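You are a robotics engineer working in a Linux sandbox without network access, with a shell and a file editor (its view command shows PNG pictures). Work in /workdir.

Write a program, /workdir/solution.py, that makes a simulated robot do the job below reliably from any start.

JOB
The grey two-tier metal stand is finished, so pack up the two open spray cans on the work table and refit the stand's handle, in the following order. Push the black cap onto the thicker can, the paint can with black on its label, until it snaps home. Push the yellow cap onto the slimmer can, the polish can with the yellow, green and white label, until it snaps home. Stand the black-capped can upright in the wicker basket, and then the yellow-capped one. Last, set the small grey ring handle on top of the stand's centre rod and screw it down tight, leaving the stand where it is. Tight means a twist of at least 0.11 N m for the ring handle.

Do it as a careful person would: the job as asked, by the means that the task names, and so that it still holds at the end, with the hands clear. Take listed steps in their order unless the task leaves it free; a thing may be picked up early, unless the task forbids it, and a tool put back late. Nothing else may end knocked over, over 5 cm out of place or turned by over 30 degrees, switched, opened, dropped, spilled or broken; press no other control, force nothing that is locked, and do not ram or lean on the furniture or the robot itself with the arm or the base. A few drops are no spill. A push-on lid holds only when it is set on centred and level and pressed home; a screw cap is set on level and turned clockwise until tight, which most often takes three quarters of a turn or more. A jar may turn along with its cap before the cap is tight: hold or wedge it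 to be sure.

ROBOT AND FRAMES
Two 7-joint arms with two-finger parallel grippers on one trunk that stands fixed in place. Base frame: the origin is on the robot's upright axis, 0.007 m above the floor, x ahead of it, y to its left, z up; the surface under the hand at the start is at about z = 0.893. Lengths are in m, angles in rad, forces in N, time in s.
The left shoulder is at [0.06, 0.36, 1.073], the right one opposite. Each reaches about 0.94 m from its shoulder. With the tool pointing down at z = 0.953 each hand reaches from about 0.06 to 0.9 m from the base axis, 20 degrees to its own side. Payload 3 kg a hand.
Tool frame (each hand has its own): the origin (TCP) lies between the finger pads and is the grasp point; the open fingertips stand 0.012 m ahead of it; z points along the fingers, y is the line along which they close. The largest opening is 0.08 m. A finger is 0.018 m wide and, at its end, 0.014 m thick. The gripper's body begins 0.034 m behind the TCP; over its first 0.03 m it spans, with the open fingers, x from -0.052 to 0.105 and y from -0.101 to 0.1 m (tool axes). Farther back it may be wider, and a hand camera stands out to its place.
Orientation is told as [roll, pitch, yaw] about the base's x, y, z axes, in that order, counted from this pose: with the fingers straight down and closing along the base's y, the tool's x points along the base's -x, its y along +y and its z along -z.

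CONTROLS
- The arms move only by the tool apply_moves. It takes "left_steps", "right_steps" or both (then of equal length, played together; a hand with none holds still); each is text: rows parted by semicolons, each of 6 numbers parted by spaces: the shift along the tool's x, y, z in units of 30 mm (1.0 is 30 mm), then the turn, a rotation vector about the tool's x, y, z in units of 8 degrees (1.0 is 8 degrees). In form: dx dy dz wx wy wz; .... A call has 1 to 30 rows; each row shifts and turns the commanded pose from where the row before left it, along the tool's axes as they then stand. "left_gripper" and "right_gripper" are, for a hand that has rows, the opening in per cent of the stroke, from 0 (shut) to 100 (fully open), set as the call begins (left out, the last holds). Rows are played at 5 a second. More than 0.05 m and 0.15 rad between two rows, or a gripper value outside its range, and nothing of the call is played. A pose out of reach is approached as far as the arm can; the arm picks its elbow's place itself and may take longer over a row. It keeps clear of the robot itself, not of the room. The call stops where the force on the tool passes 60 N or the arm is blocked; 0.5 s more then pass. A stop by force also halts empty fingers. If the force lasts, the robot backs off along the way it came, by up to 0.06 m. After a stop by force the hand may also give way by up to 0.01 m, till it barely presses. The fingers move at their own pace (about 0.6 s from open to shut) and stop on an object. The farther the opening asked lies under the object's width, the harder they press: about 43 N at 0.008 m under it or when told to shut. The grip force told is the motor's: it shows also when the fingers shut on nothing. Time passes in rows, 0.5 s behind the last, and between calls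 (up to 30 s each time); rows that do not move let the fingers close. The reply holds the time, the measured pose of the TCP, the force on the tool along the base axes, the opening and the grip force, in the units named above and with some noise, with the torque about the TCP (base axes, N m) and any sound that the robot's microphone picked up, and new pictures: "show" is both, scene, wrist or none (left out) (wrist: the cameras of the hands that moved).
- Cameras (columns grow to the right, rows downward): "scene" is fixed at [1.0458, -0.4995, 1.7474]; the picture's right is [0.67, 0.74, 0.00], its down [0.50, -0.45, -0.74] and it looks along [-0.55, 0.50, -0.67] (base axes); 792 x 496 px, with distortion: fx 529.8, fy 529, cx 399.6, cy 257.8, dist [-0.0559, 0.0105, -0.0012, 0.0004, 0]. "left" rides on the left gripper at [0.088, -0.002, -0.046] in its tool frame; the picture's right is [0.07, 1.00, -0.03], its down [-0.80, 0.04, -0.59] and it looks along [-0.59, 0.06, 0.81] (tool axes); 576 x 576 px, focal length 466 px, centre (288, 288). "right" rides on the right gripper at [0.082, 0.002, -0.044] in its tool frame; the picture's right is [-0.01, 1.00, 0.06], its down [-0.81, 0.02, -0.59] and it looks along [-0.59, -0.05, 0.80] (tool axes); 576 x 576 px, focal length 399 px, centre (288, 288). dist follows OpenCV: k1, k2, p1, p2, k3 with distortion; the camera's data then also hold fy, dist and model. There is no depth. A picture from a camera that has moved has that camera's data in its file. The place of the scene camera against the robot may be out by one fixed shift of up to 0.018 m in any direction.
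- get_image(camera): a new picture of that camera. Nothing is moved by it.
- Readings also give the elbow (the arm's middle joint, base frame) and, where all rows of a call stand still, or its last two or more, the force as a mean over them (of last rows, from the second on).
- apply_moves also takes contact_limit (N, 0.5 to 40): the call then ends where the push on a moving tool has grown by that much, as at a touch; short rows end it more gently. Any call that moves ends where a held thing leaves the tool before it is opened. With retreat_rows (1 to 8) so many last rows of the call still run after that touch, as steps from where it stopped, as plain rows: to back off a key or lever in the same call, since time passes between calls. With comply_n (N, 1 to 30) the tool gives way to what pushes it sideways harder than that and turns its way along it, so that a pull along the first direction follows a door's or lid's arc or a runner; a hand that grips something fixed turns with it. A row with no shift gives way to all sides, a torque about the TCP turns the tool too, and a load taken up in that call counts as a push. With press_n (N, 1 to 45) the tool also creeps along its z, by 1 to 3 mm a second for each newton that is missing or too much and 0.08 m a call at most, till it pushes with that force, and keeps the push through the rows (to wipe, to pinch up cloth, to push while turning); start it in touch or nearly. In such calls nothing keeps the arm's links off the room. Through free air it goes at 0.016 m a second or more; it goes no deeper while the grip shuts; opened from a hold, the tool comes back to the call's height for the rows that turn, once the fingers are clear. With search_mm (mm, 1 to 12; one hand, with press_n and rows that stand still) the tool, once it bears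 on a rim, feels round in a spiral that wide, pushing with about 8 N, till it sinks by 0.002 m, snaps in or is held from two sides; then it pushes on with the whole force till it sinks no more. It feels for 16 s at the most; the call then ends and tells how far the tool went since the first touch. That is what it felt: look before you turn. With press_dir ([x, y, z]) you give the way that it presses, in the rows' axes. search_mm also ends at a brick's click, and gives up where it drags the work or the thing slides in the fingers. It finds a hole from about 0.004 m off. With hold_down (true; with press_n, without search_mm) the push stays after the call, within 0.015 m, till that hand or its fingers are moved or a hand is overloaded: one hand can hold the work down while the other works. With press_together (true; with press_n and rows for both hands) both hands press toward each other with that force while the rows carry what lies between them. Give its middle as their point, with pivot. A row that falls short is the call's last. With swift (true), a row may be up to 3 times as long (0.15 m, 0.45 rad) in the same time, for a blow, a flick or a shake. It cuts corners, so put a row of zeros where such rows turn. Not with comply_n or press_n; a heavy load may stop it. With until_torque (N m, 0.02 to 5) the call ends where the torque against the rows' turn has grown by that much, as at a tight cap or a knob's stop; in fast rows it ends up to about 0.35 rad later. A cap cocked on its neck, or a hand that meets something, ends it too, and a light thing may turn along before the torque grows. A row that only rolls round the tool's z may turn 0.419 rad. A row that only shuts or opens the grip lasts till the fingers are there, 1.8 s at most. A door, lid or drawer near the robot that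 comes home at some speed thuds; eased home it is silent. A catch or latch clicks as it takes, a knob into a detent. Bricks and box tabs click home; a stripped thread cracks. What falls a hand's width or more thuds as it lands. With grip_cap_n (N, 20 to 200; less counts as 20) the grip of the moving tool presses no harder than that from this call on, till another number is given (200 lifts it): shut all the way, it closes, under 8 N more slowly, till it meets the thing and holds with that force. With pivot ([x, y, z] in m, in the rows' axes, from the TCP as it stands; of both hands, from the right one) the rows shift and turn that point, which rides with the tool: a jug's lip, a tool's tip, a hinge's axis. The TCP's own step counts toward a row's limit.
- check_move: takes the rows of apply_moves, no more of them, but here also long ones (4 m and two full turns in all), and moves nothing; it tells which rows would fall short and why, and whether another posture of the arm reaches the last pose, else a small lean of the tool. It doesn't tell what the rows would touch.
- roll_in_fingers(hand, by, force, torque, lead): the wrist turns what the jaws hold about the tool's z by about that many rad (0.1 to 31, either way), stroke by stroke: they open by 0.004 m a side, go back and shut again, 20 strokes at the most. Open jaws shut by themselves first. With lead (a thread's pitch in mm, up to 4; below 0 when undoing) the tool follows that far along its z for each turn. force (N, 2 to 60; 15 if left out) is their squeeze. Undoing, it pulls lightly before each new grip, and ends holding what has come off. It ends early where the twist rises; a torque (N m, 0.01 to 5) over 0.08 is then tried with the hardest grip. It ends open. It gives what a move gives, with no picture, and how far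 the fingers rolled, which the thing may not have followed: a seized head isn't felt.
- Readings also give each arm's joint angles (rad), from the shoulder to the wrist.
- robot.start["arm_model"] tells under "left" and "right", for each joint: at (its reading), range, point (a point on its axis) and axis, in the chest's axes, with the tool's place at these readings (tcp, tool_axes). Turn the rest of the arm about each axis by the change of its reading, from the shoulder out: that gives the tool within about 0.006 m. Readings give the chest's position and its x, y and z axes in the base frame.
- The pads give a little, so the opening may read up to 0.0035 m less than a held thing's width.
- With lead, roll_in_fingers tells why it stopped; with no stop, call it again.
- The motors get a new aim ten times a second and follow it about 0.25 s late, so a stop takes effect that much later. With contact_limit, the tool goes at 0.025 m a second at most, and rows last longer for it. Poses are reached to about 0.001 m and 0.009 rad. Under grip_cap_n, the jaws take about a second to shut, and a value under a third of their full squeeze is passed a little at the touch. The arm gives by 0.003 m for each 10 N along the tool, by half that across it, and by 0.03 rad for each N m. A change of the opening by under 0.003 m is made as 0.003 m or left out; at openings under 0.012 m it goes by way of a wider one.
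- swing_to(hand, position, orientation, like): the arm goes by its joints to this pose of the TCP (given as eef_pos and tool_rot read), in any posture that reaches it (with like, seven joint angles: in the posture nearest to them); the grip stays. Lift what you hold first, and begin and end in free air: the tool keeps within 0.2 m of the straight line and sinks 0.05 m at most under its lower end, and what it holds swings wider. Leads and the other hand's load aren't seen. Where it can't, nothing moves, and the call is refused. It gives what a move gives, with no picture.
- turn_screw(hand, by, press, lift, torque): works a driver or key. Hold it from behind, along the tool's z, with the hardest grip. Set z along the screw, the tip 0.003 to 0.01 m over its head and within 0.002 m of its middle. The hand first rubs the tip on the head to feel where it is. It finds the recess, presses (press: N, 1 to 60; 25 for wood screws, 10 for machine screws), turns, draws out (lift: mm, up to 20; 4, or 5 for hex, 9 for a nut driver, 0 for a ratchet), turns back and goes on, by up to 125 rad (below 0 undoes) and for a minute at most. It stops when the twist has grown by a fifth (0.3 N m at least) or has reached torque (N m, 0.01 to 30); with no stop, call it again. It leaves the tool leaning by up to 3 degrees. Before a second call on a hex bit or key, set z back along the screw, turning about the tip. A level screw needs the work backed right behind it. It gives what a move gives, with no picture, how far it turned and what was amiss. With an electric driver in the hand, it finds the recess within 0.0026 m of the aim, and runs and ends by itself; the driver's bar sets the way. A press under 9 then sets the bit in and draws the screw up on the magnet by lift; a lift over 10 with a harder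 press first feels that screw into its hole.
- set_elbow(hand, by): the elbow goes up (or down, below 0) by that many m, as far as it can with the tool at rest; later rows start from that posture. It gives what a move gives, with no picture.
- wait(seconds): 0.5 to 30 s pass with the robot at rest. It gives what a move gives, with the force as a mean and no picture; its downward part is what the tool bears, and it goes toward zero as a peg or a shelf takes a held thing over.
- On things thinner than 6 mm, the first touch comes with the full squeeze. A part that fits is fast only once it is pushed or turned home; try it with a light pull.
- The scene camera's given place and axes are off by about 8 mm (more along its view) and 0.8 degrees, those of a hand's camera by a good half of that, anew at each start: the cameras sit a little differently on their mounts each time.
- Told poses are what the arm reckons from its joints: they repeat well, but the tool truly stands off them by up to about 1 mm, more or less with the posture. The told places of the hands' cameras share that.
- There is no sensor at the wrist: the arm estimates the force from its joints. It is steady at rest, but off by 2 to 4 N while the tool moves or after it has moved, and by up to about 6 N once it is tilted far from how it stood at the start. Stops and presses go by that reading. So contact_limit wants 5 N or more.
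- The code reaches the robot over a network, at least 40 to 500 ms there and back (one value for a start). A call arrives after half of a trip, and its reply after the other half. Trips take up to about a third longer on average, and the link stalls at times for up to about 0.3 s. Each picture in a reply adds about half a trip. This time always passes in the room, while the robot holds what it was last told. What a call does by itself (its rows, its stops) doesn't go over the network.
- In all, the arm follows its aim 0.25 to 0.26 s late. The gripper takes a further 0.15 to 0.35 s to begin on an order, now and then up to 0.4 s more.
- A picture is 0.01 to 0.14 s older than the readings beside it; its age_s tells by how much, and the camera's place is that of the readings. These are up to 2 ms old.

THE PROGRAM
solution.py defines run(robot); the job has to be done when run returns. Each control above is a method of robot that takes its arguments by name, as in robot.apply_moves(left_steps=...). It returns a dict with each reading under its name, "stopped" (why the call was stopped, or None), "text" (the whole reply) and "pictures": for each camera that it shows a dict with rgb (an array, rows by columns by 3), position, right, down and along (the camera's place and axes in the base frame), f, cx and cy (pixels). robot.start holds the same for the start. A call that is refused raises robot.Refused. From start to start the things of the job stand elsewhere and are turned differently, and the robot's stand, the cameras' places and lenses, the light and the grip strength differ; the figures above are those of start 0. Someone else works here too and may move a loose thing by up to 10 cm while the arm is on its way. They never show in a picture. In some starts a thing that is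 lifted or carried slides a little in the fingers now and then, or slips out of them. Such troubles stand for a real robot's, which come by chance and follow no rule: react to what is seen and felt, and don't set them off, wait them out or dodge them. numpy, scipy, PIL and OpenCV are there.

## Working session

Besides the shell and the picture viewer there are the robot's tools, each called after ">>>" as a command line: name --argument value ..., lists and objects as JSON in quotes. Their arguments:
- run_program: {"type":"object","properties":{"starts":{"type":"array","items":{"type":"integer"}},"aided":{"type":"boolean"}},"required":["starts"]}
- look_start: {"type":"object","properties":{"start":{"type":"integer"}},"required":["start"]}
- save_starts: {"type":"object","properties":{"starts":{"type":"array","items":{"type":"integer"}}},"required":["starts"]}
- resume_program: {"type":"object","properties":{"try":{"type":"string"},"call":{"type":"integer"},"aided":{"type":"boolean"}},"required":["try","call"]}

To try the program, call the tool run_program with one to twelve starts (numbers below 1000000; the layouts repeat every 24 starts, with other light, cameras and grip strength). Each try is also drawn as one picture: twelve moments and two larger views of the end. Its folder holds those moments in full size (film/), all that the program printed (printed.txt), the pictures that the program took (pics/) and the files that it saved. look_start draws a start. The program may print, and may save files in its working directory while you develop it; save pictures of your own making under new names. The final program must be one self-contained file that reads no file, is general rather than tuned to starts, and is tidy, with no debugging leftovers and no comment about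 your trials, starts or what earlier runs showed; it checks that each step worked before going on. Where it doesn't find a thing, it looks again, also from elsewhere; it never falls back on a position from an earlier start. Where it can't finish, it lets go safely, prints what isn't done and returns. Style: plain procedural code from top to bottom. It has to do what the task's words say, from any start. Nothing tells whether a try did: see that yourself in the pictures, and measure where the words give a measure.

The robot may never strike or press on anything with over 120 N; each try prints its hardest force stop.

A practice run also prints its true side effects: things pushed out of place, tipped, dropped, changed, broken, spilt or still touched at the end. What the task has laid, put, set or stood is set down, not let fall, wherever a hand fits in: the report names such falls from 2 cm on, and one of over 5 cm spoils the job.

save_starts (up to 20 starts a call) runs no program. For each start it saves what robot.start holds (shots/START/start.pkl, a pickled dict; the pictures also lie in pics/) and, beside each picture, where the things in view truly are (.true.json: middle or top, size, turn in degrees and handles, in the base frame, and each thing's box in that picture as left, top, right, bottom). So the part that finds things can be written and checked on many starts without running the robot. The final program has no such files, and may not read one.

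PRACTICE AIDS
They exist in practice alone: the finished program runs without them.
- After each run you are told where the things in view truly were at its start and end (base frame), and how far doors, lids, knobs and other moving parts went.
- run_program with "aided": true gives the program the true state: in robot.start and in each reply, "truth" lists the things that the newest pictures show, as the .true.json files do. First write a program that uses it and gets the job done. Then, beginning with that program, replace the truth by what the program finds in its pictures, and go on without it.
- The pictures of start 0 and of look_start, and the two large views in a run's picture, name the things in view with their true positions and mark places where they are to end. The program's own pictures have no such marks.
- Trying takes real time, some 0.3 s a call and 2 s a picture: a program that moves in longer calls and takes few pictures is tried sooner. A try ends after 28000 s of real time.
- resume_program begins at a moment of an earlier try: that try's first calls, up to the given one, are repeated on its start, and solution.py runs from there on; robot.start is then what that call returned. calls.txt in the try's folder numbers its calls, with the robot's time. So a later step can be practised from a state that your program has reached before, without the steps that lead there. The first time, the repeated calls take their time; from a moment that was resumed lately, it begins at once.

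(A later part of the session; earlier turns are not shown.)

```bash
cd /workdir && ls . parts dev && wc -l parts/*.py && cat parts/10_camera.py parts/20_shapes.py
```

```text
.:
__pycache__
dev
parts
pics
runs
shots
solution.py
start0
tmp

dev:
base.py
data.py
ed.py
l.sh
lg.sh
mk.sh
mont.py
pc.py
pv.py
reg.py
resume.py
s.sh
sh.py
slides.py
survey.py
t_arm.py
t_bas.py
t_cal.py
t_cal2.py
t_cal3.py
t_dbg.py
t_dbg2.py
t_find.py
t_fit.py
t_gap.py
t_load.py
t_pack.py
t_pack2.py
t_plan.py
t_prof.py
t_ring.py
t_ring2.py
t_show.py
tr.py
trace.py

parts:
10_camera.py
20_shapes.py
25_room.py
30_find.py
40_move.py
50_look.py
60_handle.py
70_cans.py
80_ring.py
90_job.py
  240 parts/10_camera.py
  206 parts/20_shapes.py
  211 parts/25_room.py
  180 parts/30_find.py
  151 parts/40_move.py
  211 parts/50_look.py
  266 parts/60_handle.py
  164 parts/70_cans.py
  170 parts/80_ring.py
   63 parts/90_job.py
 1862 total
import itertools
import re

import cv2
import numpy as np
from scipy import ndimage
from scipy.optimize import least_squares
from scipy.spatial.transform import Rotation

HANDS = ("left", "right")
UP = np.array([0.0, 0.0, 1.0])
DOWNWARD = np.diag([-1.0, 1.0, -1.0])

# What the program has found out so far; "table" starts as the rough height that the job names.
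WORLD = {"table": 0.9, "bare": None, "errors": {hand: np.zeros(13) for hand in HANDS}, "grey": {},
         "things": {}, "lost": {}}
# The robot, its last readings, its arm model, each camera's pose in its tool's frame, what each hand holds,
# and the parts of the job that are done.
STATE = {"robot": None, "reading": None, "model": None, "mount": {}, "held": {}, "done": set()}


# ---------------------------------------------------------------- geometry

def unit(vector):
    vector = np.asarray(vector, float)
    return vector / np.maximum(np.linalg.norm(vector, axis=-1, keepdims=True), 1e-12)


def turn(vector):
    """Rotation matrix of a rotation vector."""
    return cv2.Rodrigues(np.asarray(vector, float))[0]


def turn_between(start, end):
    """Rotation vector, in base axes, that takes one orientation to another."""
    return Rotation.from_matrix(end @ start.T).as_rotvec()


def frame(z, x):
    """Axes with the given z, and x as near to the given one as it can be."""
    z = unit(z)
    y = unit(np.cross(z, x))
    return np.column_stack([np.cross(y, z), y, z])


def heading(angle):
    return np.array([np.cos(angle), np.sin(angle), 0.0])


def bearing(vector):
    return np.arctan2(vector[1], vector[0])


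def wrap(angle):
    return (angle + np.pi) % (2 * np.pi) - np.pi


# ---------------------------------------------------------------- arm model

def arm_chain(hand, joints):
    """Points on and directions of the seven joint axes, and the tool's pose, at these joint angles."""
    model, reading = STATE["model"][hand], STATE["reading"]
    axes, shift = np.array(reading["chest axes"]).T, np.array(reading["chest position"])
    points, directions = [], []
    for point, axis, angle in zip(model["point"], model["axis"], joints - model["at"]):
        points.append(axes @ point + shift)
        directions.append(axes @ axis)
        axes = axes @ turn(axis * angle)
        shift = points[-1] - axes @ point
    return np.array(points), np.array(directions), axes @ model["tcp"] + shift, axes @ model["tool_axes"].T


def joint_error(chain, offsets, position):
    """Shift and turn that small offsets of the joints give to a place on the hand."""
    return offsets @ np.cross(chain[1], position - chain[0]), turn(offsets @ chain[1])


def read(hand, name):
    return np.array(STATE["reading"][hand + "_" + name])


def told_pose(hand):
    return read(hand, "eef_pos"), Rotation.from_euler("xyz", read(hand, "tool_rot")).as_matrix() @ DOWNWARD


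def pose(hand):
    """The tool's position and axes, put right by the joint offsets that the cameras have shown."""
    position, axes = told_pose(hand)
    shift, twist = joint_error(arm_chain(hand, read(hand, "joint angles")), WORLD["errors"][hand][6:], position)
    return position + shift, twist @ axes


# ---------------------------------------------------------------- cameras

def blur(image, width):
    return cv2.GaussianBlur(image.astype(np.float32), (0, 0), width)


def disc(radius):
    return cv2.getStructuringElement(cv2.MORPH_ELLIPSE, (2 * radius + 1,) * 2)


def wicker_hull(tones):
    """The convex hull of the largest patch that is rough and warm like wicker."""
    rough = blur(np.abs(tones[..., 0] - blur(tones[..., 0], 2)), 2)
    wicker = ((rough > 0.018) & (tones[..., 1] > 0.2) & (tones[..., 1] < 0.9)).astype(np.uint8)
    for operation, radius in ((cv2.MORPH_CLOSE, 3), (cv2.MORPH_OPEN, 2)):
        wicker = cv2.morphologyEx(wicker, operation, disc(radius))
    wicker = cv2.morphologyEx(ndimage.binary_fill_holes(wicker).astype(np.uint8), cv2.MORPH_OPEN, disc(18))
    patches = cv2.findContours(wicker, cv2.RETR_EXTERNAL, cv2.CHAIN_APPROX_SIMPLE)[0]
    hull = np.zeros_like(wicker)
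    if patches:
        cv2.fillConvexPoly(hull, cv2.convexHull(max(patches, key=cv2.contourArea)), 1)
    return hull


def tones_of(hand, rgb):
    """Four images: brightness, warmth and greenness against the camera's usual grey, and where wicker shows."""
    red, green, blue = cv2.split(np.log(blur(rgb, 0.8) + 15))
    tones = np.dstack([(red + green + blue) / 3, blur(red - blue, 0.7), blur(green - (red + blue) / 2, 0.7)])
    tones -= WORLD["grey"].setdefault(hand, np.percentile(tones[::8, ::8], 40, axis=(0, 1)))
    return np.dstack([tones, blur(wicker_hull(tones), 2)])


def make_view(hand, picture):
    """A hand camera's picture with the images that the finders work on."""
    return place_camera({
        "hand": hand, "rgb": picture["rgb"], "tones": tones_of(hand, picture["rgb"]), "f": picture["f"],
        "centre": np.array([picture["cx"], picture["cy"]]) - 0.5, "tool": told_pose(hand),
        "opening": read(hand, "width"), "chain": arm_chain(hand, read(hand, "joint angles")),
        "told": (np.array(picture["position"]), np.column_stack([picture[k] for k in ("right", "down", "along")]))})


def true_camera(view, errors):
    """The camera's pose, given the shift and turn on its mount and the offsets of the arm's joints."""
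    position, axes = view["told"]
    shift, twist = joint_error(view["chain"], errors[6:], position)
    return position + axes @ errors[:3] + shift, twist @ axes @ turn(errors[3:6])


def place_camera(view):
    """Set the view's camera pose, and its mask "open" of the pixels that the fingers don't cover."""
    view["position"], view["axes"] = true_camera(view, WORLD["errors"][view["hand"]])
    view["open"] = np.ones(view["rgb"].shape[:2], np.float32)
    for side in (-1, 1):
        finger = [(x, side * (view["opening"] / 2 + y), z) for x in (-0.011, 0.011)
                  for y, z in ((-0.001, 0.014), (0.017, 0.014), (-0.001, -0.03), (0.03, -0.03))]
        cover(view, view["tool"][0] + np.array(finger) @ view["tool"][1].T)
    return view


def cover(view, points):
    cv2.fillConvexPoly(view["open"], cv2.convexHull(np.round(project(view, points)).astype(np.int32)), 0.0)


def project(view, points):
    local = (points - view["position"]) @ view["axes"]
    pixels = view["f"] * local[..., :2] / np.maximum(local[..., 2:], 1e-4) + view["centre"]
    return np.clip(pixels, -5000, 5000)


def sample(image, pixels):
    """Image values at pixel positions of any shape; zero outside the picture."""
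    grid = pixels.reshape(-1, pixels.shape[-2] if pixels.ndim > 1 else 1, 2).astype(np.float32)
    return cv2.remap(image, grid, None, cv2.INTER_LINEAR).reshape(pixels.shape[:-1] + image.shape[2:])


def level_grid(low, high, step, z):
    x, y = np.meshgrid(np.arange(low[0], high[0], step), np.arange(low[1], high[1], step))
    return np.dstack([x, y, np.full_like(x, z)])


def table_texture(view, grid):
    """The view laid flat on the table, and how finely it resolves each place (0 where it does not see it)."""
    pixels = project(view, grid)
    flat = np.log(sample(blur(view["rgb"], 0.8), pixels) + 10)
    flat = cv2.GaussianBlur(flat, (0, 0), 1) - cv2.GaussianBlur(flat, (0, 0), 5)
    sight = view["position"] - grid
    distance = np.linalg.norm(sight, axis=2)
    steep = sight[..., 2] / distance
    seen = cv2.erode(((sample(view["open"], pixels) > 0.99) & (steep > 0.5)).astype(np.uint8), np.ones((33, 33)))
    return flat, seen * steep / distance


def match_table(views, search):
    """Pairs of views and of rays that meet at one spot of the table's pattern, with weights and the spots."""
    step, half = 0.002, 12
    grid = level_grid((0.25, -0.8), (1.25, 0.7), step, WORLD["table"])
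    flats, fineness = zip(*[table_texture(view, grid) for view in views])
    fineness, wide, matches = np.array(fineness), half + search, []
    for row in range(wide, grid.shape[0] - wide, 18):
        for column in range(wide, grid.shape[1] - wide, 18):
            order = [k for k in np.argsort(-fineness[:, row, column]) if fineness[k, row, column] > 0]
            for k in order[1:]:
                patch = flats[order[0]][row - half:row + half + 1, column - half:column + half + 1]
                area = flats[k][row - wide:row + wide + 1, column - wide:column + wide + 1]
                likeness = cv2.matchTemplate(area, patch, cv2.TM_CCOEFF_NORMED)
                _, peak, _, (u, v) = cv2.minMaxLoc(likeness)
                if peak < 0.8 or min(u, v) == 0 or max(u, v) == 2 * search:
                    continue
                near = likeness[v - 1:v + 2, u - 1:u + 2].astype(float)
                mixed = (near[0, 2] + near[2, 0] - near[0, 0] - near[2, 2]) / 4
                bend = np.array([[2 * peak - near[1, 0] - near[1, 2], mixed], [mixed, 2 * peak - near[0, 1] - near[2, 1]]])
                if np.linalg.eigvalsh(bend)[0] < 0.02:
                    continue
                shift = np.linalg.solve(bend, [near[1, 2] - near[1, 0], near[2, 1] - near[0, 1]]) / 2
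                spot = grid[row, column] + np.append(shift + [u - search, v - search], 0) * step
                rays = [(point - views[j]["position"]) @ views[j]["axes"]
                        for j, point in ((order[0], grid[row, column]), (k, spot))]
                matches.append(((order[0], k), rays, np.linalg.cholesky(bend / 0.15).T, spot))
    return [np.array(part) for part in zip(*matches)]


def table_misfit(guess, views, pairs, rays, weights):
    """How far apart matched rays meet the table (mm), followed by a pull of all errors toward zero."""
    errors = dict(zip(HANDS, guess[1:].reshape(2, 13)))
    positions, axes = map(np.array, zip(*[true_camera(view, errors[view["hand"]]) for view in views]))
    along = np.einsum("npij,npj->npi", axes[pairs], rays)
    spots = positions[pairs] + along * (guess[0] - positions[pairs][..., 2:]) / along[..., 2:]
    apart = np.einsum("nij,nj->ni", weights, spots[:, 0, :2] - spots[:, 1, :2])
    usual = np.tile([0.003, 0.003, 0.007] + [0.006] * 3 + [0.001] * 7, 2)
    return np.append(apart.ravel() / 0.001, np.repeat(guess[1:] / usual / 5, 25))


def calibrate(views):
    """Find the table's height and the errors of the cameras' told places from the table's pattern."""
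    for search in (14, 5):
        matches = match_table(views, search)
        if not matches or len(matches[0]) < 60:
            return False
        guess = np.concatenate([[WORLD["table"]]] + [WORLD["errors"][hand] for hand in HANDS])
        best = least_squares(table_misfit, guess, loss="cauchy", x_scale=0.005, xtol=1e-4,
                             args=(views, *matches[:3])).x
        WORLD["table"], WORLD["errors"] = best[0], dict(zip(HANDS, best[1:].reshape(2, 13)))
        for view in views:
            place_camera(view)
    WORLD["bare"] = matches[3]
    return True


# ---------------------------------------------------------------- shapes and their outlines

def lathe(profile, axes=None, core=(0, 0)):
    """A turned part, or with core one that runs round a rectangle of these half sides (mm).

    Profile rows run upward on the outside: radius and height in mm, then 1 for a visible crease.
    """
    profile = np.array(profile, float)
    radius, height = profile[:, 0] / 1000, profile[:, 1] / 1000
    return {"radius": radius, "height": height, "crease": profile[:, 2] > 0, "core": np.array(core) / 1000,
            "normal": unit(np.column_stack([np.diff(height), -np.diff(radius)])),
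            "axes": np.eye(3) if axes is None else axes}


def arc(radius, height, bend, first, last):
    """Profile rows along a bend round the given middle; angles in degrees, with 0 pointing outward."""
    angles = np.radians(np.arange(first, last + 1, 22.5))
    return [(radius + bend * np.cos(angle), height + bend * np.sin(angle), 0) for angle in angles]


def can_shape(colour, radius, top):
    body = [(0, 0, 0), (radius - 1, 0, 0), (radius, 3, 0), (radius, top - 34.6, 1)]
    dome = [(radius - 1.5, top - 32, 0), (0.77 * radius, top - 21, 0), (16.5, top - 15, 0)]
    valve = [(16, top - 12, 1), (7.8, top - 12, 0), (7.8, top - 2, 0), (7, top - 1, 0), (0, top - 1, 0)]
    return {"parts": [lathe(body + dome + valve)], "radius": radius / 1000 + 0.001, "height": top / 1000,
            "solid": [(radius + 1, 0, top - 32), (0.8 * radius, 0, top - 21), (17, 0, top - 12), (8, 0, top)],
            "colour": (colour, 0.005, 0.01), "grip": (0.09, (top - 31) / 1000)}


def cap_shape(colour, radius, top, foot=0):
    profile = [(0, 0, 0), (radius + 0.7, 0, 0)] + [(radius + 0.7, foot, 1)] * (foot > 0)
    return {"parts": [lathe(profile + arc(radius - 6, top - 6, 6, 0, 90) + [(0, top, 0)])],
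            "radius": radius / 1000 + 0.001, "height": top / 1000, "solid": [(radius + 1, 0, top)],
            "colour": (colour, top / 1000 - 0.04, top / 1000),
            "grip": (0.09, (foot - 3) / 1000) if foot else (0.012, (top - 12) / 1000)}


def drum(radius, bottom, top):
    return lathe([(0, bottom, 0), (radius, bottom, 0), (radius, top, 1), (0, top, 0)])


RING_RADIUS, WIRE_RADIUS, HUB_END = 0.0245, 0.003, 0.0415
HUB = [(0, 29, 0), (7.2, 29, 0), (8.2, 32, 0), (7.2, 41.3, 0), (0, 41.3, 0)]
BASKET_CORE = np.array([0.14, 0.0825])

# Each thing at scale 1: the parts that give its outline, its radius and height, the cylinders that it fills
# (radius, bottom and top in mm), a band of its telling colour, the band that it may be held by, and the weights
# of the tones that its edges show in. A thing's position is the middle of its foot and its z runs along its
# axis; the ring's position is the middle of its loop and its x points to its hub.
SHAPES = {
    "black can": can_shape("black", 31.8, 179),
    "yellow can": can_shape("yellow", 27.8, 198),
    "black cap": cap_shape("black", 31.6, 52),
    "yellow cap": cap_shape("yellow", 27.7, 53),
    "black capped can": cap_shape("black", 31.6, 201, foot=149),
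    "yellow capped can": cap_shape("yellow", 27.7, 220, foot=167),
    "tin": {"parts": [drum(43, 0, 95)], "radius": 0.0435, "height": 0.098, "solid": [(44, 0, 98)]},
    "stand": {"parts": [drum(94.8, 203, 240), drum(4.5, 208, 300)], "radius": 0.121, "height": 0.3,
              "solid": [(76, 0, 62), (121, 58, 105), (96, 200, 243), (6, 0, 300)]},
    "ring": {"parts": [lathe(arc(24.5, 0, 2.9, -90, 292.5)), lathe(HUB, frame([1, 0, 0], UP))],
             "radius": HUB_END, "height": 0.012, "solid": [(40, -4, 7)], "tones": (0.5, 4, 2, 0)},
    "basket": {"parts": [lathe([(42, 0, 0)] + arc(33, 123, 7, 0, 90) + [(0, 130, 0)],
                               core=1000 * BASKET_CORE)], "radius": 0.2, "height": 0.13, "tones": (0, 0, 0, 1)},
}


def make_thing(name, position, axes=None, scale=1.0):
    return {"name": name, "position": np.array(position, float), "scale": scale * np.ones(3),
            "axes": np.eye(3) if axes is None else axes}


def size_of(thing, measure):
    return SHAPES[thing["name"]][measure] * thing["scale"][2]


def tone_weights(thing):
    return np.array(SHAPES[thing["name"]].get("tones", (1.7, 1.2, 1.2, 0)), np.float32)


def to_base(thing, points):
    return thing["position"] + (points * thing["scale"]) @ thing["axes"].T


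def middle_of(thing):
    return to_base(thing, UP * SHAPES[thing["name"]]["height"] / 2)


def part_outline(part, eye):
    """Points and tangents of a part's silhouette and creases as seen from eye, in the part's axes."""
    radius, height, normal, core = part["radius"], part["height"], part["normal"], part["core"]
    offset = normal[:, 1] * (eye[2] - height[:-1]) - normal[:, 0] * radius[:-1]
    points, tangents = [], []
    for k in range(1, len(radius) - 1):
        extent = radius[k] + np.hypot(*core)
        angle = np.linspace(-np.pi, np.pi, int(np.clip(extent * 1600, 14, 80)), endpoint=False)
        around = extent * np.column_stack([np.cos(angle), np.sin(angle), 0 * angle])
        inner = np.clip(around, np.append(-core, 0), np.append(core, 0))
        outward = unit(around - inner)
        before, after = (normal[j, 0] * np.sum(outward * (eye - inner), axis=1) + offset[j] > 0 for j in (k - 1, k))
        shown = (before != after) | (part["crease"][k] & before)
        points.append((inner + radius[k] * outward + height[k] * UP)[shown])
        tangents.append(outward[shown][:, [1, 0, 2]] * [-1, 1, 0])
    away = np.hypot(*eye[:2]) * (not core.any())
    for k in np.flatnonzero(np.abs(offset) < np.abs(normal[:, 0]) * away):
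        for side in (-1, 1):
            outward = heading(bearing(eye) + side * np.arccos(-offset[k] / (normal[k, 0] * away)))
            start, end = (outward * radius[j] + UP * height[j] for j in (k, k + 1))
            count = int(np.linalg.norm(end - start) / np.clip(radius[k] / 5, 0.002, 0.004))
            points.append(start + np.outer((np.arange(count) + 0.5) / max(count, 1), end - start))
            tangents.append(np.tile(unit(end - start), (count, 1)))
    return np.vstack(points), np.vstack(tangents)


def whole_outline(thing, view):
    """The outline's points in the thing's axes, their pixels, and their normals in the picture."""
    eye = (view["position"] - thing["position"]) @ thing["axes"] / thing["scale"]
    pieces = [[half @ part["axes"].T for half in part_outline(part, eye @ part["axes"])]
              for part in SHAPES[thing["name"]]["parts"]]
    points, tangents = (np.vstack(half) for half in zip(*pieces))
    pixels = project(view, to_base(thing, points))
    along = unit(project(view, to_base(thing, points + 0.001 * tangents)) - pixels)
    return points, pixels, along[:, ::-1] * [1, -1]


def outline(thing, view):
    """The part of the outline that lies in the picture, and its share of the whole."""
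    points, pixels, normals = whole_outline(thing, view)
    seen = sample(view["open"], pixels) > 0.99
    return points[seen], pixels[seen], normals[seen], seen.mean()


def edge_strength(edge):
    return np.clip(edge / 0.04 - 0.4, 0, 1)


def nearest_edges(view, weights, pixels, normals, reach):
    """For each outline point, how many pixels off along its normal the best edge lies, and its strength."""
    steps = np.arange(-np.ceil(reach) - 2, np.ceil(reach) + 2.1, 0.5)
    line = pixels[:, None] + steps[:, None] * normals[:, None]
    sideways = 1.5 * normals[:, None, ::-1] * [1, -1]
    one, middle, other = (sample(view["tones"], line + k * sideways) * weights for k in (-1, 0, 1))
    across = np.linalg.norm(np.gradient((one + middle + other) / 3, 0.5, axis=1), axis=2)
    inside = sum(sample(view["open"], line + k * sideways) for k in (-1, 1)) > 1.99
    edge = (across - np.linalg.norm(one - other, axis=2) / 3) * ndimage.minimum_filter1d(inside, 7, axis=1)
    edge = ndimage.gaussian_filter1d(edge, 1.0, axis=1)
    peaks = (edge >= np.roll(edge, 1, axis=1)) & (edge >= np.roll(edge, -1, axis=1)) & (np.abs(steps) <= reach)
    worth = peaks * np.clip(edge, 0, 0.15) * np.exp(-(steps / reach) ** 2)
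    rows, best = np.arange(len(pixels)), np.clip(worth.argmax(axis=1), 1, len(steps) - 2)
    low, top, high = (edge[rows, best + k] for k in (-1, 0, 1))
    fine = np.clip(0.25 * (high - low) / np.maximum(2 * top - low - high, 1e-6), -0.25, 0.25)
    return steps[best] + fine, edge_strength(top * peaks[rows, best])


# The entries of a change (see changed) that a fit may vary.
SLIDE, RISE, TILT, SPIN, SIZE, SIDES = (0, 1), (2,), (3, 4), (5,), (6,), (7, 8)


def changed(thing, change):
    """The thing shifted (0-2), turned about the base's axes (3-5), scaled (6) and stretched sideways (7, 8)."""
    return dict(thing, position=thing["position"] + change[:3], axes=turn(change[3:6]) @ thing["axes"],
                scale=thing["scale"] * (1 + change[6]) * (1 + np.append(change[7:], 0)))


def fit_outline(thing, views, free, reaches=(0.008, 0.006, 0.004, 0.003, 0.002)):
    """Move a thing till its outline lies on the pictures' edges, looking for them within each reach in turn.

    The result's "support" holds, for each view that shows it, the share of its outline that found an edge.
    """
    nudges = np.eye(9)[list(free)] * [1, 1, 1, 20, 20, 20, 10, 10, 10] * 0.001
    for reach in reaches:
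        slopes, gaps, weights, support = [], [], [], []
        for view in views:
            points, pixels, normals, share = outline(thing, view)
            if share < 0.25:
                continue
            fineness = view["f"] / max(np.linalg.norm(to_base(thing, points.mean(axis=0)) - view["position"]), 0.05)
            gap, strength = nearest_edges(view, tone_weights(thing), pixels, normals, max(2.0, reach * fineness))
            close = max(0.9, 0.4 * reaches[-1] * fineness)
            support.append(np.mean(strength * (np.abs(gap) < 1.3 * close)))
            slopes.append(np.column_stack([np.sum((project(view, to_base(changed(thing, nudge), points)) - pixels)
                                                  * normals, axis=1) for nudge in nudges]) / close)
            gaps.append(gap / close)
            weights.append(strength)
        if not support:
            return dict(thing, support=np.zeros(0))
        slope, gap, weight = np.vstack(slopes), np.concatenate(gaps), np.concatenate(weights)
        step = np.zeros(len(nudges))
        for width in (8.0, 4.0, 2.0, 1.0, 0.7, 0.7):
            trust = slope.T * weight / (1 + ((gap - slope @ step) / width) ** 2)
            step = np.linalg.solve(trust @ slope + 0.2 * np.eye(len(step)), trust @ gap)
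        thing = dict(changed(thing, step @ nudges), support=np.array(support))
    return thing


def backing(thing, count=3):
    """Mean support in the best few views; a missing view counts as none."""
    return np.sort(thing["support"])[::-1][:count].sum() / count


def fit_best(guesses, views, free, reaches):
    """The best fit from among the few guesses that lie nearest to edges as they are."""
    rated = [fit_outline(guess, views, free[:1], reaches[:1])["support"].sum() for guess in guesses]
    fits = [fit_outline(guesses[k], views, free, reaches) for k in sorted({0, *np.argsort(rated)[-4:]})]
    return max(fits, key=lambda thing: thing["support"].sum() + 0.03 * (thing is fits[0]))
```

```bash
cd /workdir && cat parts/25_room.py parts/30_find.py
```

```text
# ---------------------------------------------------------------- room and reach

LEVEL_TURN = 1.8


def other_hand(hand):
    return HANDS[hand == "left"]


def all_but(*names):
    return [thing for name, thing in WORLD["things"].items() if name not in names]


def outside(one, other):
    """Distance to a box, from how far a point lies beyond two of its sides; below zero inside it."""
    return np.hypot(np.maximum(one, 0), np.maximum(other, 0)) + np.minimum(np.maximum(one, other), 0)


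def distance_to(thing, points):
    """How far points lie outside a thing; below zero inside it."""
    x, y, z = np.moveaxis((points - thing["position"]) @ thing["axes"] / thing["scale"], -1, 0)
    if thing["name"] == "basket":
        out, level = outside(np.abs(x) - BASKET_CORE[0], np.abs(y) - BASKET_CORE[1]), np.clip(z, 0.0, 0.123)
        return np.minimum(np.hypot(out - 0.013 - 0.16 * level, z - level) - 0.008, outside(out - 0.015, z - 0.008))
    out = np.hypot(x, y)
    return np.min([outside(out - radius, np.maximum(bottom - z, z - top))
                   for radius, bottom, top in np.array(SHAPES[thing["name"]]["solid"]) / 1000], axis=0)


def block(low, high, counts, radius=0.0):
    """Balls (x, y, z, radius) on a lattice from one corner to the other."""
    steps = [np.linspace(a, b, count) for a, b, count in zip(low, high, counts)]
    return np.stack(np.meshgrid(*steps, [radius]), axis=-1).reshape(-1, 4)


PALM = block((-0.021, -0.05, -0.034), (0.021, 0.05, -0.034), (7, 15, 1))
HAND_BODY = np.vstack([block((-0.016, -0.093, -0.085), (0.016, 0.093, -0.043), (3, 13, 3), 0.009),
                       [(-0.04, 0, -0.055, 0.02), (0.05, 0, -0.07, 0.018), (0.09, 0, -0.055, 0.023)],
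                       block((0, -0.068, -0.12), (0, 0.068, -0.12), (1, 2, 1), 0.027),
                       block((0, 0, -0.245), (0, 0, -0.12), (1, 1, 6), 0.047)])


def hand_balls(opening):
    """The hand and wrist as balls in the tool's frame."""
    inner = opening / 2
    finger = np.vstack([block((-0.009, inner, 0.0), (0.009, inner + 0.014, 0.012), (2, 2, 2)),
                        block((-0.01, inner, -0.03), (0.01, inner + 0.026, -0.015), (2, 3, 2))])
    return np.vstack([finger, finger * [1, -1, 1, 1], HAND_BODY])


def thing_balls(thing):
    """Points on a thing's outside, as balls without size."""
    rings = [heading(angle) * radius + UP * height
             for radius, bottom, top in np.array(SHAPES[thing["name"]]["solid"][:1]) / 1000
             for height in np.linspace(bottom, top, 2 + int((top - bottom) / 0.025))
             for angle in np.arange(0, 6.2, np.pi / 6)]
    return np.column_stack([to_base(thing, np.array(rings)), np.zeros(len(rings))])


def shoulder(hand):
    reading = STATE["reading"]
    return np.array(reading["chest position"]) + STATE["model"][hand]["point"][0] @ np.array(reading["chest axes"])


def lean_and_spin(hand, position, axes):
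    """An orientation as a lean away from straight down and a spin about the upright that the wrist can take."""
    lean = unit(np.cross(-UP, axes[:, 2])) * np.arccos(np.clip(-axes[2, 2], -1, 1))
    middle = bearing(position - 0.2 * axes[:, 2] - shoulder(hand)) + wrist_middle(hand)
    return lean, middle + wrap(bearing(-turn(-lean) @ axes[:, 0]) - middle)


def wrist_middle(hand):
    model = STATE["model"][hand]
    return np.sign(model["axis"][6, 2]) * model["range"][6].mean()


def oriented(lean, spin):
    return turn(lean) @ turn(UP * spin) @ DOWNWARD


def dot(a, b):
    return np.sum(a * b, axis=-1, keepdims=True)


def angle_about(axis, start, end):
    return np.arctan2(dot(np.cross(start, end), axis), dot(start, end))[..., 0]


def arm_shape(hand, poses):
    """The arm with its elbow up, for each pose of the tool.

    Gives its links as balls, the twist, bend and spin of its wrist, and how far (m) it stays within its reach.
    """
    upper, lower, start = 0.3266, 0.3928, shoulder(hand)
    positions, axes = map(np.array, zip(*poses))
    along = axes[..., 2]
    back = positions - 0.207 * along
    outward = unit((back - start) * [1, 1, 0])
    crank = usual = outward - (along - UP) * dot(outward, along) / (1.000001 - along[:, 2:])
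    for _ in range(3):
        wrist = back - 0.088 * crank
        span, line = np.linalg.norm(wrist - start, axis=1, keepdims=True), unit(wrist - start)
        over = unit(UP - line * line[:, 2:])
        dip = np.arccos(np.clip((span ** 2 + lower ** 2 - upper ** 2) / (2 * span * lower), -1, 1))
        forearm = line * np.cos(dip + 0.212) - over * np.sin(dip + 0.212)
        across = forearm - dot(forearm, along) * along
        crank = unit(across + usual * np.maximum(0.7 - np.sqrt(dot(across, across)), 0))
    elbow = wrist - lower * (line * np.cos(dip) - over * np.sin(dip))
    sideways, hinge = np.cross(over, line), np.cross(crank, along)
    twist, bend = angle_about(forearm, sideways, hinge), angle_about(hinge, forearm, along)
    spin = wrap(angle_about(-along, crank, -axes[..., 0]) - wrist_middle(hand))
    spare = np.min([0.718 - span[:, 0], span[:, 0] - 0.26, dot(wrist - start, outward)[:, 0] - 0.12,
                    (2.4 - abs(twist)) / 10, (1.6 - abs(bend - 1.3)) / 10, (2.7 - abs(spin)) / 10], axis=0)
    middles = [elbow - 0.05 * sideways, elbow + 0.05 * sideways, wrist + 0.04 * crank]
    middles += [wrist + aside * hinge - behind * forearm for aside, behind in
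                ((0, 0), (0.04, 0), (0.075, 0), (0.065, 0.07), (0.05, 0.14), (0.01, 0.2), (0, 0.26), (0, 0.32))]
    balls = np.dstack([np.stack(middles, axis=1), np.full((len(poses), len(middles)), 0.058)])
    return balls, (twist, bend, spin), spare


def effort(hand, poses):
    """How awkward each pose is for the arm, and how far the hand has to spin for it."""
    _, (twist, bend, spin), spare = arm_shape(hand, [*poses, pose(hand)])
    lean = np.arccos(np.clip([-axes[2, 2] for _, axes in poses], -1, 1))
    strain = 0.25 * abs(twist) + np.maximum(abs(bend - 1.6) - 0.7, 0) + 0.03 * spin ** 2
    return 0.25 * lean + (strain + 0.05 * abs(spin - spin[-1]) + 15 * np.maximum(0.035 - spare, 0))[:-1]


def placed(balls, poses):
    """Balls in the tool's frame as they lie in the base frame, for each pose of the tool."""
    positions, axes = map(np.array, zip(*poses))
    return np.dstack([positions[:, None] + balls[:, :3] @ axes.transpose(0, 2, 1),
                      np.tile(balls[:, 3], (len(poses), 1))])


def arm_balls(hand):
    """A hand and its arm as they stand, as balls in the base frame."""
    at = [pose(hand)]
    return np.hstack([placed(hand_balls(read(hand, "width")), at), arm_shape(hand, at)[0]])[0]


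def margins(hand, poses, balls, things, other_arm=True):
    """For each pose of a hand, the gap between it and all around it, and its spare reach.

    balls are the hand and its load in the tool's frame. Fingertips and loads may come down to the table.
    The table beyond the stand is taken to be full of tall things.
    """
    arms, _, spare = arm_shape(hand, poses)
    both = np.hstack([placed(balls, poses), arms])
    points, radii = both[..., :3], both[..., 3]
    above = points[..., 2] - WORLD["table"]
    gaps = [np.where(radii > 0, above, 0.03 + 8 * above)] + [distance_to(thing, points) for thing in things]
    if "stand" in WORLD["things"]:
        beyond = max(0.6, WORLD["things"]["stand"]["position"][1] + 0.16)
        gaps.append(np.maximum(np.maximum(beyond - points[..., 1], 0.3 - points[..., 0]), above - 0.55))
    gap = (np.min(gaps, axis=0) - radii).min(axis=1)
    if other_arm:
        few, arm = both[:, ::-2], arm_balls(other_hand(hand))[::-2]
        apart = np.linalg.norm(few[:, :, None, :3] - arm[:, :3], axis=-1) - few[:, :, None, 3] - arm[:, 3]
        gap = np.minimum(gap, apart.min(axis=(1, 2)) - 0.02)
    return gap, spare


def between(hand, start, end, step, sweep):
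    """Poses on the straight way from start to end, with the end but not the start.

    Where the two differ mainly by a turn about the upright, the tool's lean turns along, so that a load stays level.
    """
    (lean, spin), (end_lean, end_spin) = lean_and_spin(hand, *start), lean_and_spin(hand, *end)
    along = UP * (end_spin - spin)
    along *= abs(end_spin - spin) < LEVEL_TURN and np.linalg.norm(end_lean - turn(along) @ lean) < 0.25
    change = turn(-along) @ end_lean - lean
    angle = np.linalg.norm(change) + abs(end_spin - spin)
    count = int(np.ceil(max(1.0, np.linalg.norm(end[0] - start[0]) / step, angle / sweep)))
    return [(start[0] + k * (end[0] - start[0]),
             oriented(turn(k * along) @ (lean + k * change), spin + k * (end_spin - spin)))
            for k in np.arange(1, count + 1) / count]


def detours(start, end):
    """Pairs of places by which to go from start to end, the shorter and lower ways first."""
    top = max(start[2], end[2])
    ways = [(start, end)] + [(start + UP * (level - start[2]), end + UP * (level - end[2]))
                             for level in top + np.arange(0, 0.42, 0.03)]
    chance = np.random.default_rng(0)
    for size in np.linspace(0.03, 0.22, 260):
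        first, last = (place + size * (chance.normal(size=3) * [1, 1, 0] + UP * chance.uniform(0, 1.6))
                       for place in (start, end))
        ways.append([(first, last), (first, first), (last, last), (first, end + (first - end) * UP)][len(ways) % 4])
    return sorted(ways, key=lambda way: np.linalg.norm(np.diff([start, *way, end], axis=0) * [1, 1, 2], axis=1).sum())


def route(hand, start, end, balls, wanted):
    """Poses that lead a hand from start to end, if it can be with the room that is wanted; None if there are none."""
    (first_gap, last_gap), spare = margins(hand, [start, end], balls, all_but())
    for room in (wanted, 0.025, 0.012):
        for first, last in detours(start[0], end[0]):
            stops = [start, (first, start[1]), (last, end[1]), end]
            for leg in (1, 0, 2):
                poses = between(hand, stops[leg], stops[leg + 1], 0.025, 0.25)
                gaps, spares = margins(hand, poses, balls, all_but())
                gone, left = (np.array([np.linalg.norm(at[0] - tip[0]) for at in poses]) for tip in (start, end))
                needed = np.minimum(room, np.minimum(first_gap + 5 * room * gone, last_gap + 5 * room * left) - 0.006)
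                needed = np.maximum(needed, min(first_gap, last_gap, 0.006) - 0.001)
                if np.any(gaps < needed) or spares.min() < min(0.0, spare.min()) - 0.002:
                    break
            else:
                return stops[1:]
    return None


# ---------------------------------------------------------------- finding things

WORK_AREA = np.array([[0.28, -0.85], [1.15, 0.6]])


def edge_maps(view, weights, slack):
    """For eight directions, how well each pixel lies within slack pixels of an edge that stands out."""
    tones = view["tones"] * weights
    dx, dy = (cv2.Sobel(tones, cv2.CV_32F, k, 1 - k, scale=0.125) for k in (1, 0))
    xx, xy, yy = (np.einsum("ijk,ijk->ij", a, b) for a, b in ((dx, dx), (dx, dy), (dy, dy)))
    slopes = [np.sqrt(np.abs(xx * c * c + 2 * xy * c * s + yy * s * s))
              for c, s, _ in (heading(k * np.pi / 8).tolist() for k in range(8))]
    maps = [cv2.dilate(edge_strength(blur(slopes[k] - slopes[k - 4], 0.8)), disc(slack)) for k in range(8)]
    clutter = cv2.blur(sum(maps) / 8, (31, 31))
    return [(strength - clutter) * view["open"] for strength in maps]


def tile_scores(guess, view, maps, tile):
    """How well the guess's outline meets the view's edges at each spot of a small tile of the table."""
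    middle = tile.mean(axis=(0, 1))
    placed = dict(guess, position=guess["position"] + middle)
    points, _, normals = whole_outline(placed, view)
    some = np.linspace(0, len(points) - 1, 56).astype(int)
    facing = np.round(np.arctan2(normals[some, 1], normals[some, 0]) * 8 / np.pi).astype(int) % 8
    local = ((to_base(placed, points[some]) - view["position"]) @ view["axes"]).astype(np.float32)
    local = local[:, None, None] + ((tile - middle) @ view["axes"]).astype(np.float32)
    pixels = local[..., :2] * (view["f"] / np.maximum(local[..., 2:], 0.02)) + view["centre"].astype(np.float32)
    return sum(sample(maps[k], pixels[facing == k]).sum(axis=0) for k in np.unique(facing)) / len(some)


def floor_rise(points):
    """How far the basket's floor lies above the table at these points; zero outside the basket."""
    basket = WORLD["things"].get("basket")
    if not basket:
        return 0 * points[..., 0]
    floor, normal = to_base(basket, UP * 0.008), basket["axes"][:, 2]
    offsets = (points - floor) * [1, 1, 0]
    inside = np.all(np.abs(offsets @ basket["axes"] / basket["scale"])[..., :2] < BASKET_CORE + 0.02, axis=-1)
    return inside * np.maximum(floor[2] - offsets @ normal / normal[2] - WORLD["table"], 0.004)


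def scan(guesses, views, areas, count, step):
    """Slide the guesses over areas of the table; for each area, the few places where one meets the most edges."""
    grids = [level_grid(area[0], area[1], step, 0.0) for area in areas]
    grids = [grid + floor_rise(grid)[..., None] * UP for grid in grids]
    scores = [np.zeros((len(guesses), len(views)) + grid.shape[:2], np.float32) for grid in grids]
    middle = middle_of(guesses[0]) * UP
    for v, view in enumerate(views):
        maps = None
        for grid, score in zip(grids, scores):
            for row, column in np.ndindex(*(-(-side // 30) for side in grid.shape[:2])):
                cells = np.s_[30 * row:30 * row + 30, 30 * column:30 * column + 30]
                if not sample(view["open"], project(view, grid[cells][::3, ::3] + middle)).any():
                    continue
                if maps is None:
                    slack = 0.6 * step * view["f"] / max((view["position"] - middle)[2], 0.15)
                    maps = edge_maps(view, tone_weights(guesses[0]), int(max(slack, 1)))
                for g, guess in enumerate(guesses):
                    score[g, v][cells] = tile_scores(guess, view, maps, grid[cells])
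    found = []
    for grid, score in zip(grids, scores):
        score = np.sort(score, axis=1)[:, -4:].mean(axis=1)
        best = score.max(axis=0)
        peaks = np.argwhere((best == ndimage.maximum_filter(best, 11)) & (best > 0.02))
        for row, column in sorted(peaks, key=lambda cell: -best[tuple(cell)])[:count]:
            guess = guesses[score[:, row, column].argmax()]
            found.append(dict(guess, position=guess["position"] + grid[row, column]))
    return found


def around(position, distance):
    return position[:2] + np.array([[-distance], [distance]])


def colour_share(thing, views):
    """How much of the thing's telling band has its colour, in the views that show it best."""
    if "colour" not in SHAPES[thing["name"]]:
        return 1.0
    colour, low, high = SHAPES[thing["name"]]["colour"]
    shares = [0.0]
    for view in views:
        towards = bearing((view["position"] - thing["position"]) @ thing["axes"])
        band = [heading(towards + angle) * (SHAPES[thing["name"]]["radius"] - 0.002) + UP * height
                for angle in np.linspace(-1, 1, 7) for height in np.linspace(low, high, 4)]
        pixels = project(view, to_base(thing, np.array(band)))
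        tones, seen = sample(view["tones"], pixels), sample(view["open"], pixels) > 0.99
        right = tones[:, 1] > 0.5 if colour == "yellow" else (tones[:, 0] < -0.35) & (tones[:, 1] < 0.2)
        if seen.mean() > 0.3:
            shares.append(right[seen].mean())
    return np.mean(sorted(shares)[-max(1, len(shares) // 3):])


def merit(thing, views):
    """How surely a fitted thing is what it is taken for, from 0 to 1."""
    likely_size = np.all(np.abs(thing["scale"] - 1) < 0.16)
    return backing(thing, (len(views) + 3) // 4) * min(1.0, 0.2 + 1.2 * colour_share(thing, views)) * likely_size


def flat_ring(place, direction):
    """The ring as it lies on the table, its thick hub raising that side a little."""
    hub = unit(heading(direction) + 0.087 * UP)
    return make_thing("ring", [place[0], place[1], WORLD["table"] + 0.0055], frame(UP - hub[2] * hub, hub))


def toppled(thing, place, lean, direction):
    """A can or cap on the table with its middle over a place, leaning by an angle toward a direction."""
    axes, half = turn(UP * direction) @ turn([0, lean, 0]), size_of(thing, "height") / 2
    height = WORLD["table"] + half * abs(np.cos(lean)) + size_of(thing, "radius") * np.sin(lean)
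    return dict(thing, position=np.append(place[:2], height) - half * axes[:, 2], axes=axes)


def flipped(thing):
    return dict(thing, position=2 * middle_of(thing) - thing["position"], axes=thing["axes"] * [1, -1, -1])


def best_first(candidates, views):
    rated = [dict(thing, merit=merit(thing, views)) for thing in candidates if has_room(thing)]
    return sorted(rated, key=lambda thing: -thing["merit"])


def find_standing(name, views, area=WORK_AREA, scale=None):
    """Candidates for a thing in its usual way of standing or lying, best first."""
    guess = make_thing(name, UP * WORLD["table"], scale=1.0 if scale is None else scale)
    guesses, variants, free = [guess], [guess], SLIDE
    if name == "ring":
        variants, free = [flat_ring((0, 0), angle) for angle in np.arange(0, 6.2, 0.13)], SLIDE + SPIN
        guesses = variants[:1]
    elif scale is None:
        variants, free = [dict(guess, scale=size * np.ones(3)) for size in np.arange(0.9, 1.11, 0.02)], SLIDE + SIZE
    elif "can" in name and "basket" in WORLD["things"]:
        guesses = variants = [guess, dict(guess, axes=WORLD["things"]["basket"]["axes"])]
    places = [around(rough["position"], 0.015) for rough in scan(guesses, views, [area], 5, 0.004)]
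    return best_first([fit_outline(fine, views, free, (0.003, 0.003, 0.002, 0.002))
                       for fine in scan(variants, views, places, 1, 0.0015)], views)


def find_fallen(thing, views, area):
    """Candidates for a can or cap that lies on its side, or a cap that stands on its head, best first."""
    height = size_of(thing, "height")
    guesses = [toppled(thing, (0, 0), np.pi / 2, angle) for angle in np.arange(0, np.pi, min(0.2, 0.016 / height))]
    guesses += [toppled(thing, (0, 0), np.pi, 0.0)] * (height < 0.1)
    return best_first([fit_outline(way, views, SLIDE + SPIN, (0.008, 0.006, 0.004, 0.003, 0.002, 0.002))
                       for rough in scan(guesses, views, [area], 5, 0.005) for way in (rough, flipped(rough))], views)


def has_room(thing):
    """Whether a candidate stands clear of the things that are known to be there."""
    return all(distance_to(other, middle_of(thing)) > 0.005 for other in all_but(thing["name"]))


def find_basket(views):
    """The basket with its size and tilt, from where the views agree on wicker; None if they show none."""
    step = 0.005
    grid = level_grid((0.2, -1.0), (1.2, 0.4), step, WORLD["table"] + 0.11)
    pixels = [project(view, grid) for view in views]
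    seen = np.array([sample(view["open"], spots) for view, spots in zip(views, pixels)])
    wicker = np.array([sample(view["tones"], spots)[..., 3] for view, spots in zip(views, pixels)])
    labels, count = ndimage.label((wicker * seen).sum(axis=0) > 0.6 * seen.sum(axis=0) + 0.2)
    if not count:
        return None
    cells = grid[labels == 1 + np.argmax(np.bincount(labels.ravel())[1:])][:, :2]
    middle, sides, degrees = cv2.minAreaRect(cells.astype(np.float32))
    if min(sides) < 0.12:
        return None
    along = np.radians(degrees) + np.pi / 2 * (sides[1] > sides[0])
    size = [np.clip(max(sides) / 0.36, 0.9, 1.1), np.clip(min(sides) / 0.245, 0.9, 1.1), 1.0]
    return fit_basket(make_thing("basket", [*middle, WORLD["table"]], frame(UP, heading(along)), size), views)


def fit_basket(basket, views):
    """Fit the basket's rim; its depth then follows from its lowest corner resting on the table."""
    basket = fit_outline(basket, views, SLIDE + SPIN + SIDES, (0.05, 0.04, 0.03))
    basket = fit_outline(basket, views, SLIDE + RISE + TILT + SPIN + SIDES, (0.03, 0.025, 0.02, 0.015, 0.01, 0.008))
    normal, rim = basket["axes"][:, 2], to_base(basket, UP * SHAPES["basket"]["height"])
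    foot = WORLD["table"] + np.abs(basket["axes"][2, :2]) @ (BASKET_CORE + 0.01)
    depth = (rim[2] - foot) / normal[2]
    return dict(basket, position=rim - depth * normal, merit=backing(basket, (len(views) + 3) // 4),
                scale=np.append(basket["scale"][:2], depth / SHAPES["basket"]["height"]))
```

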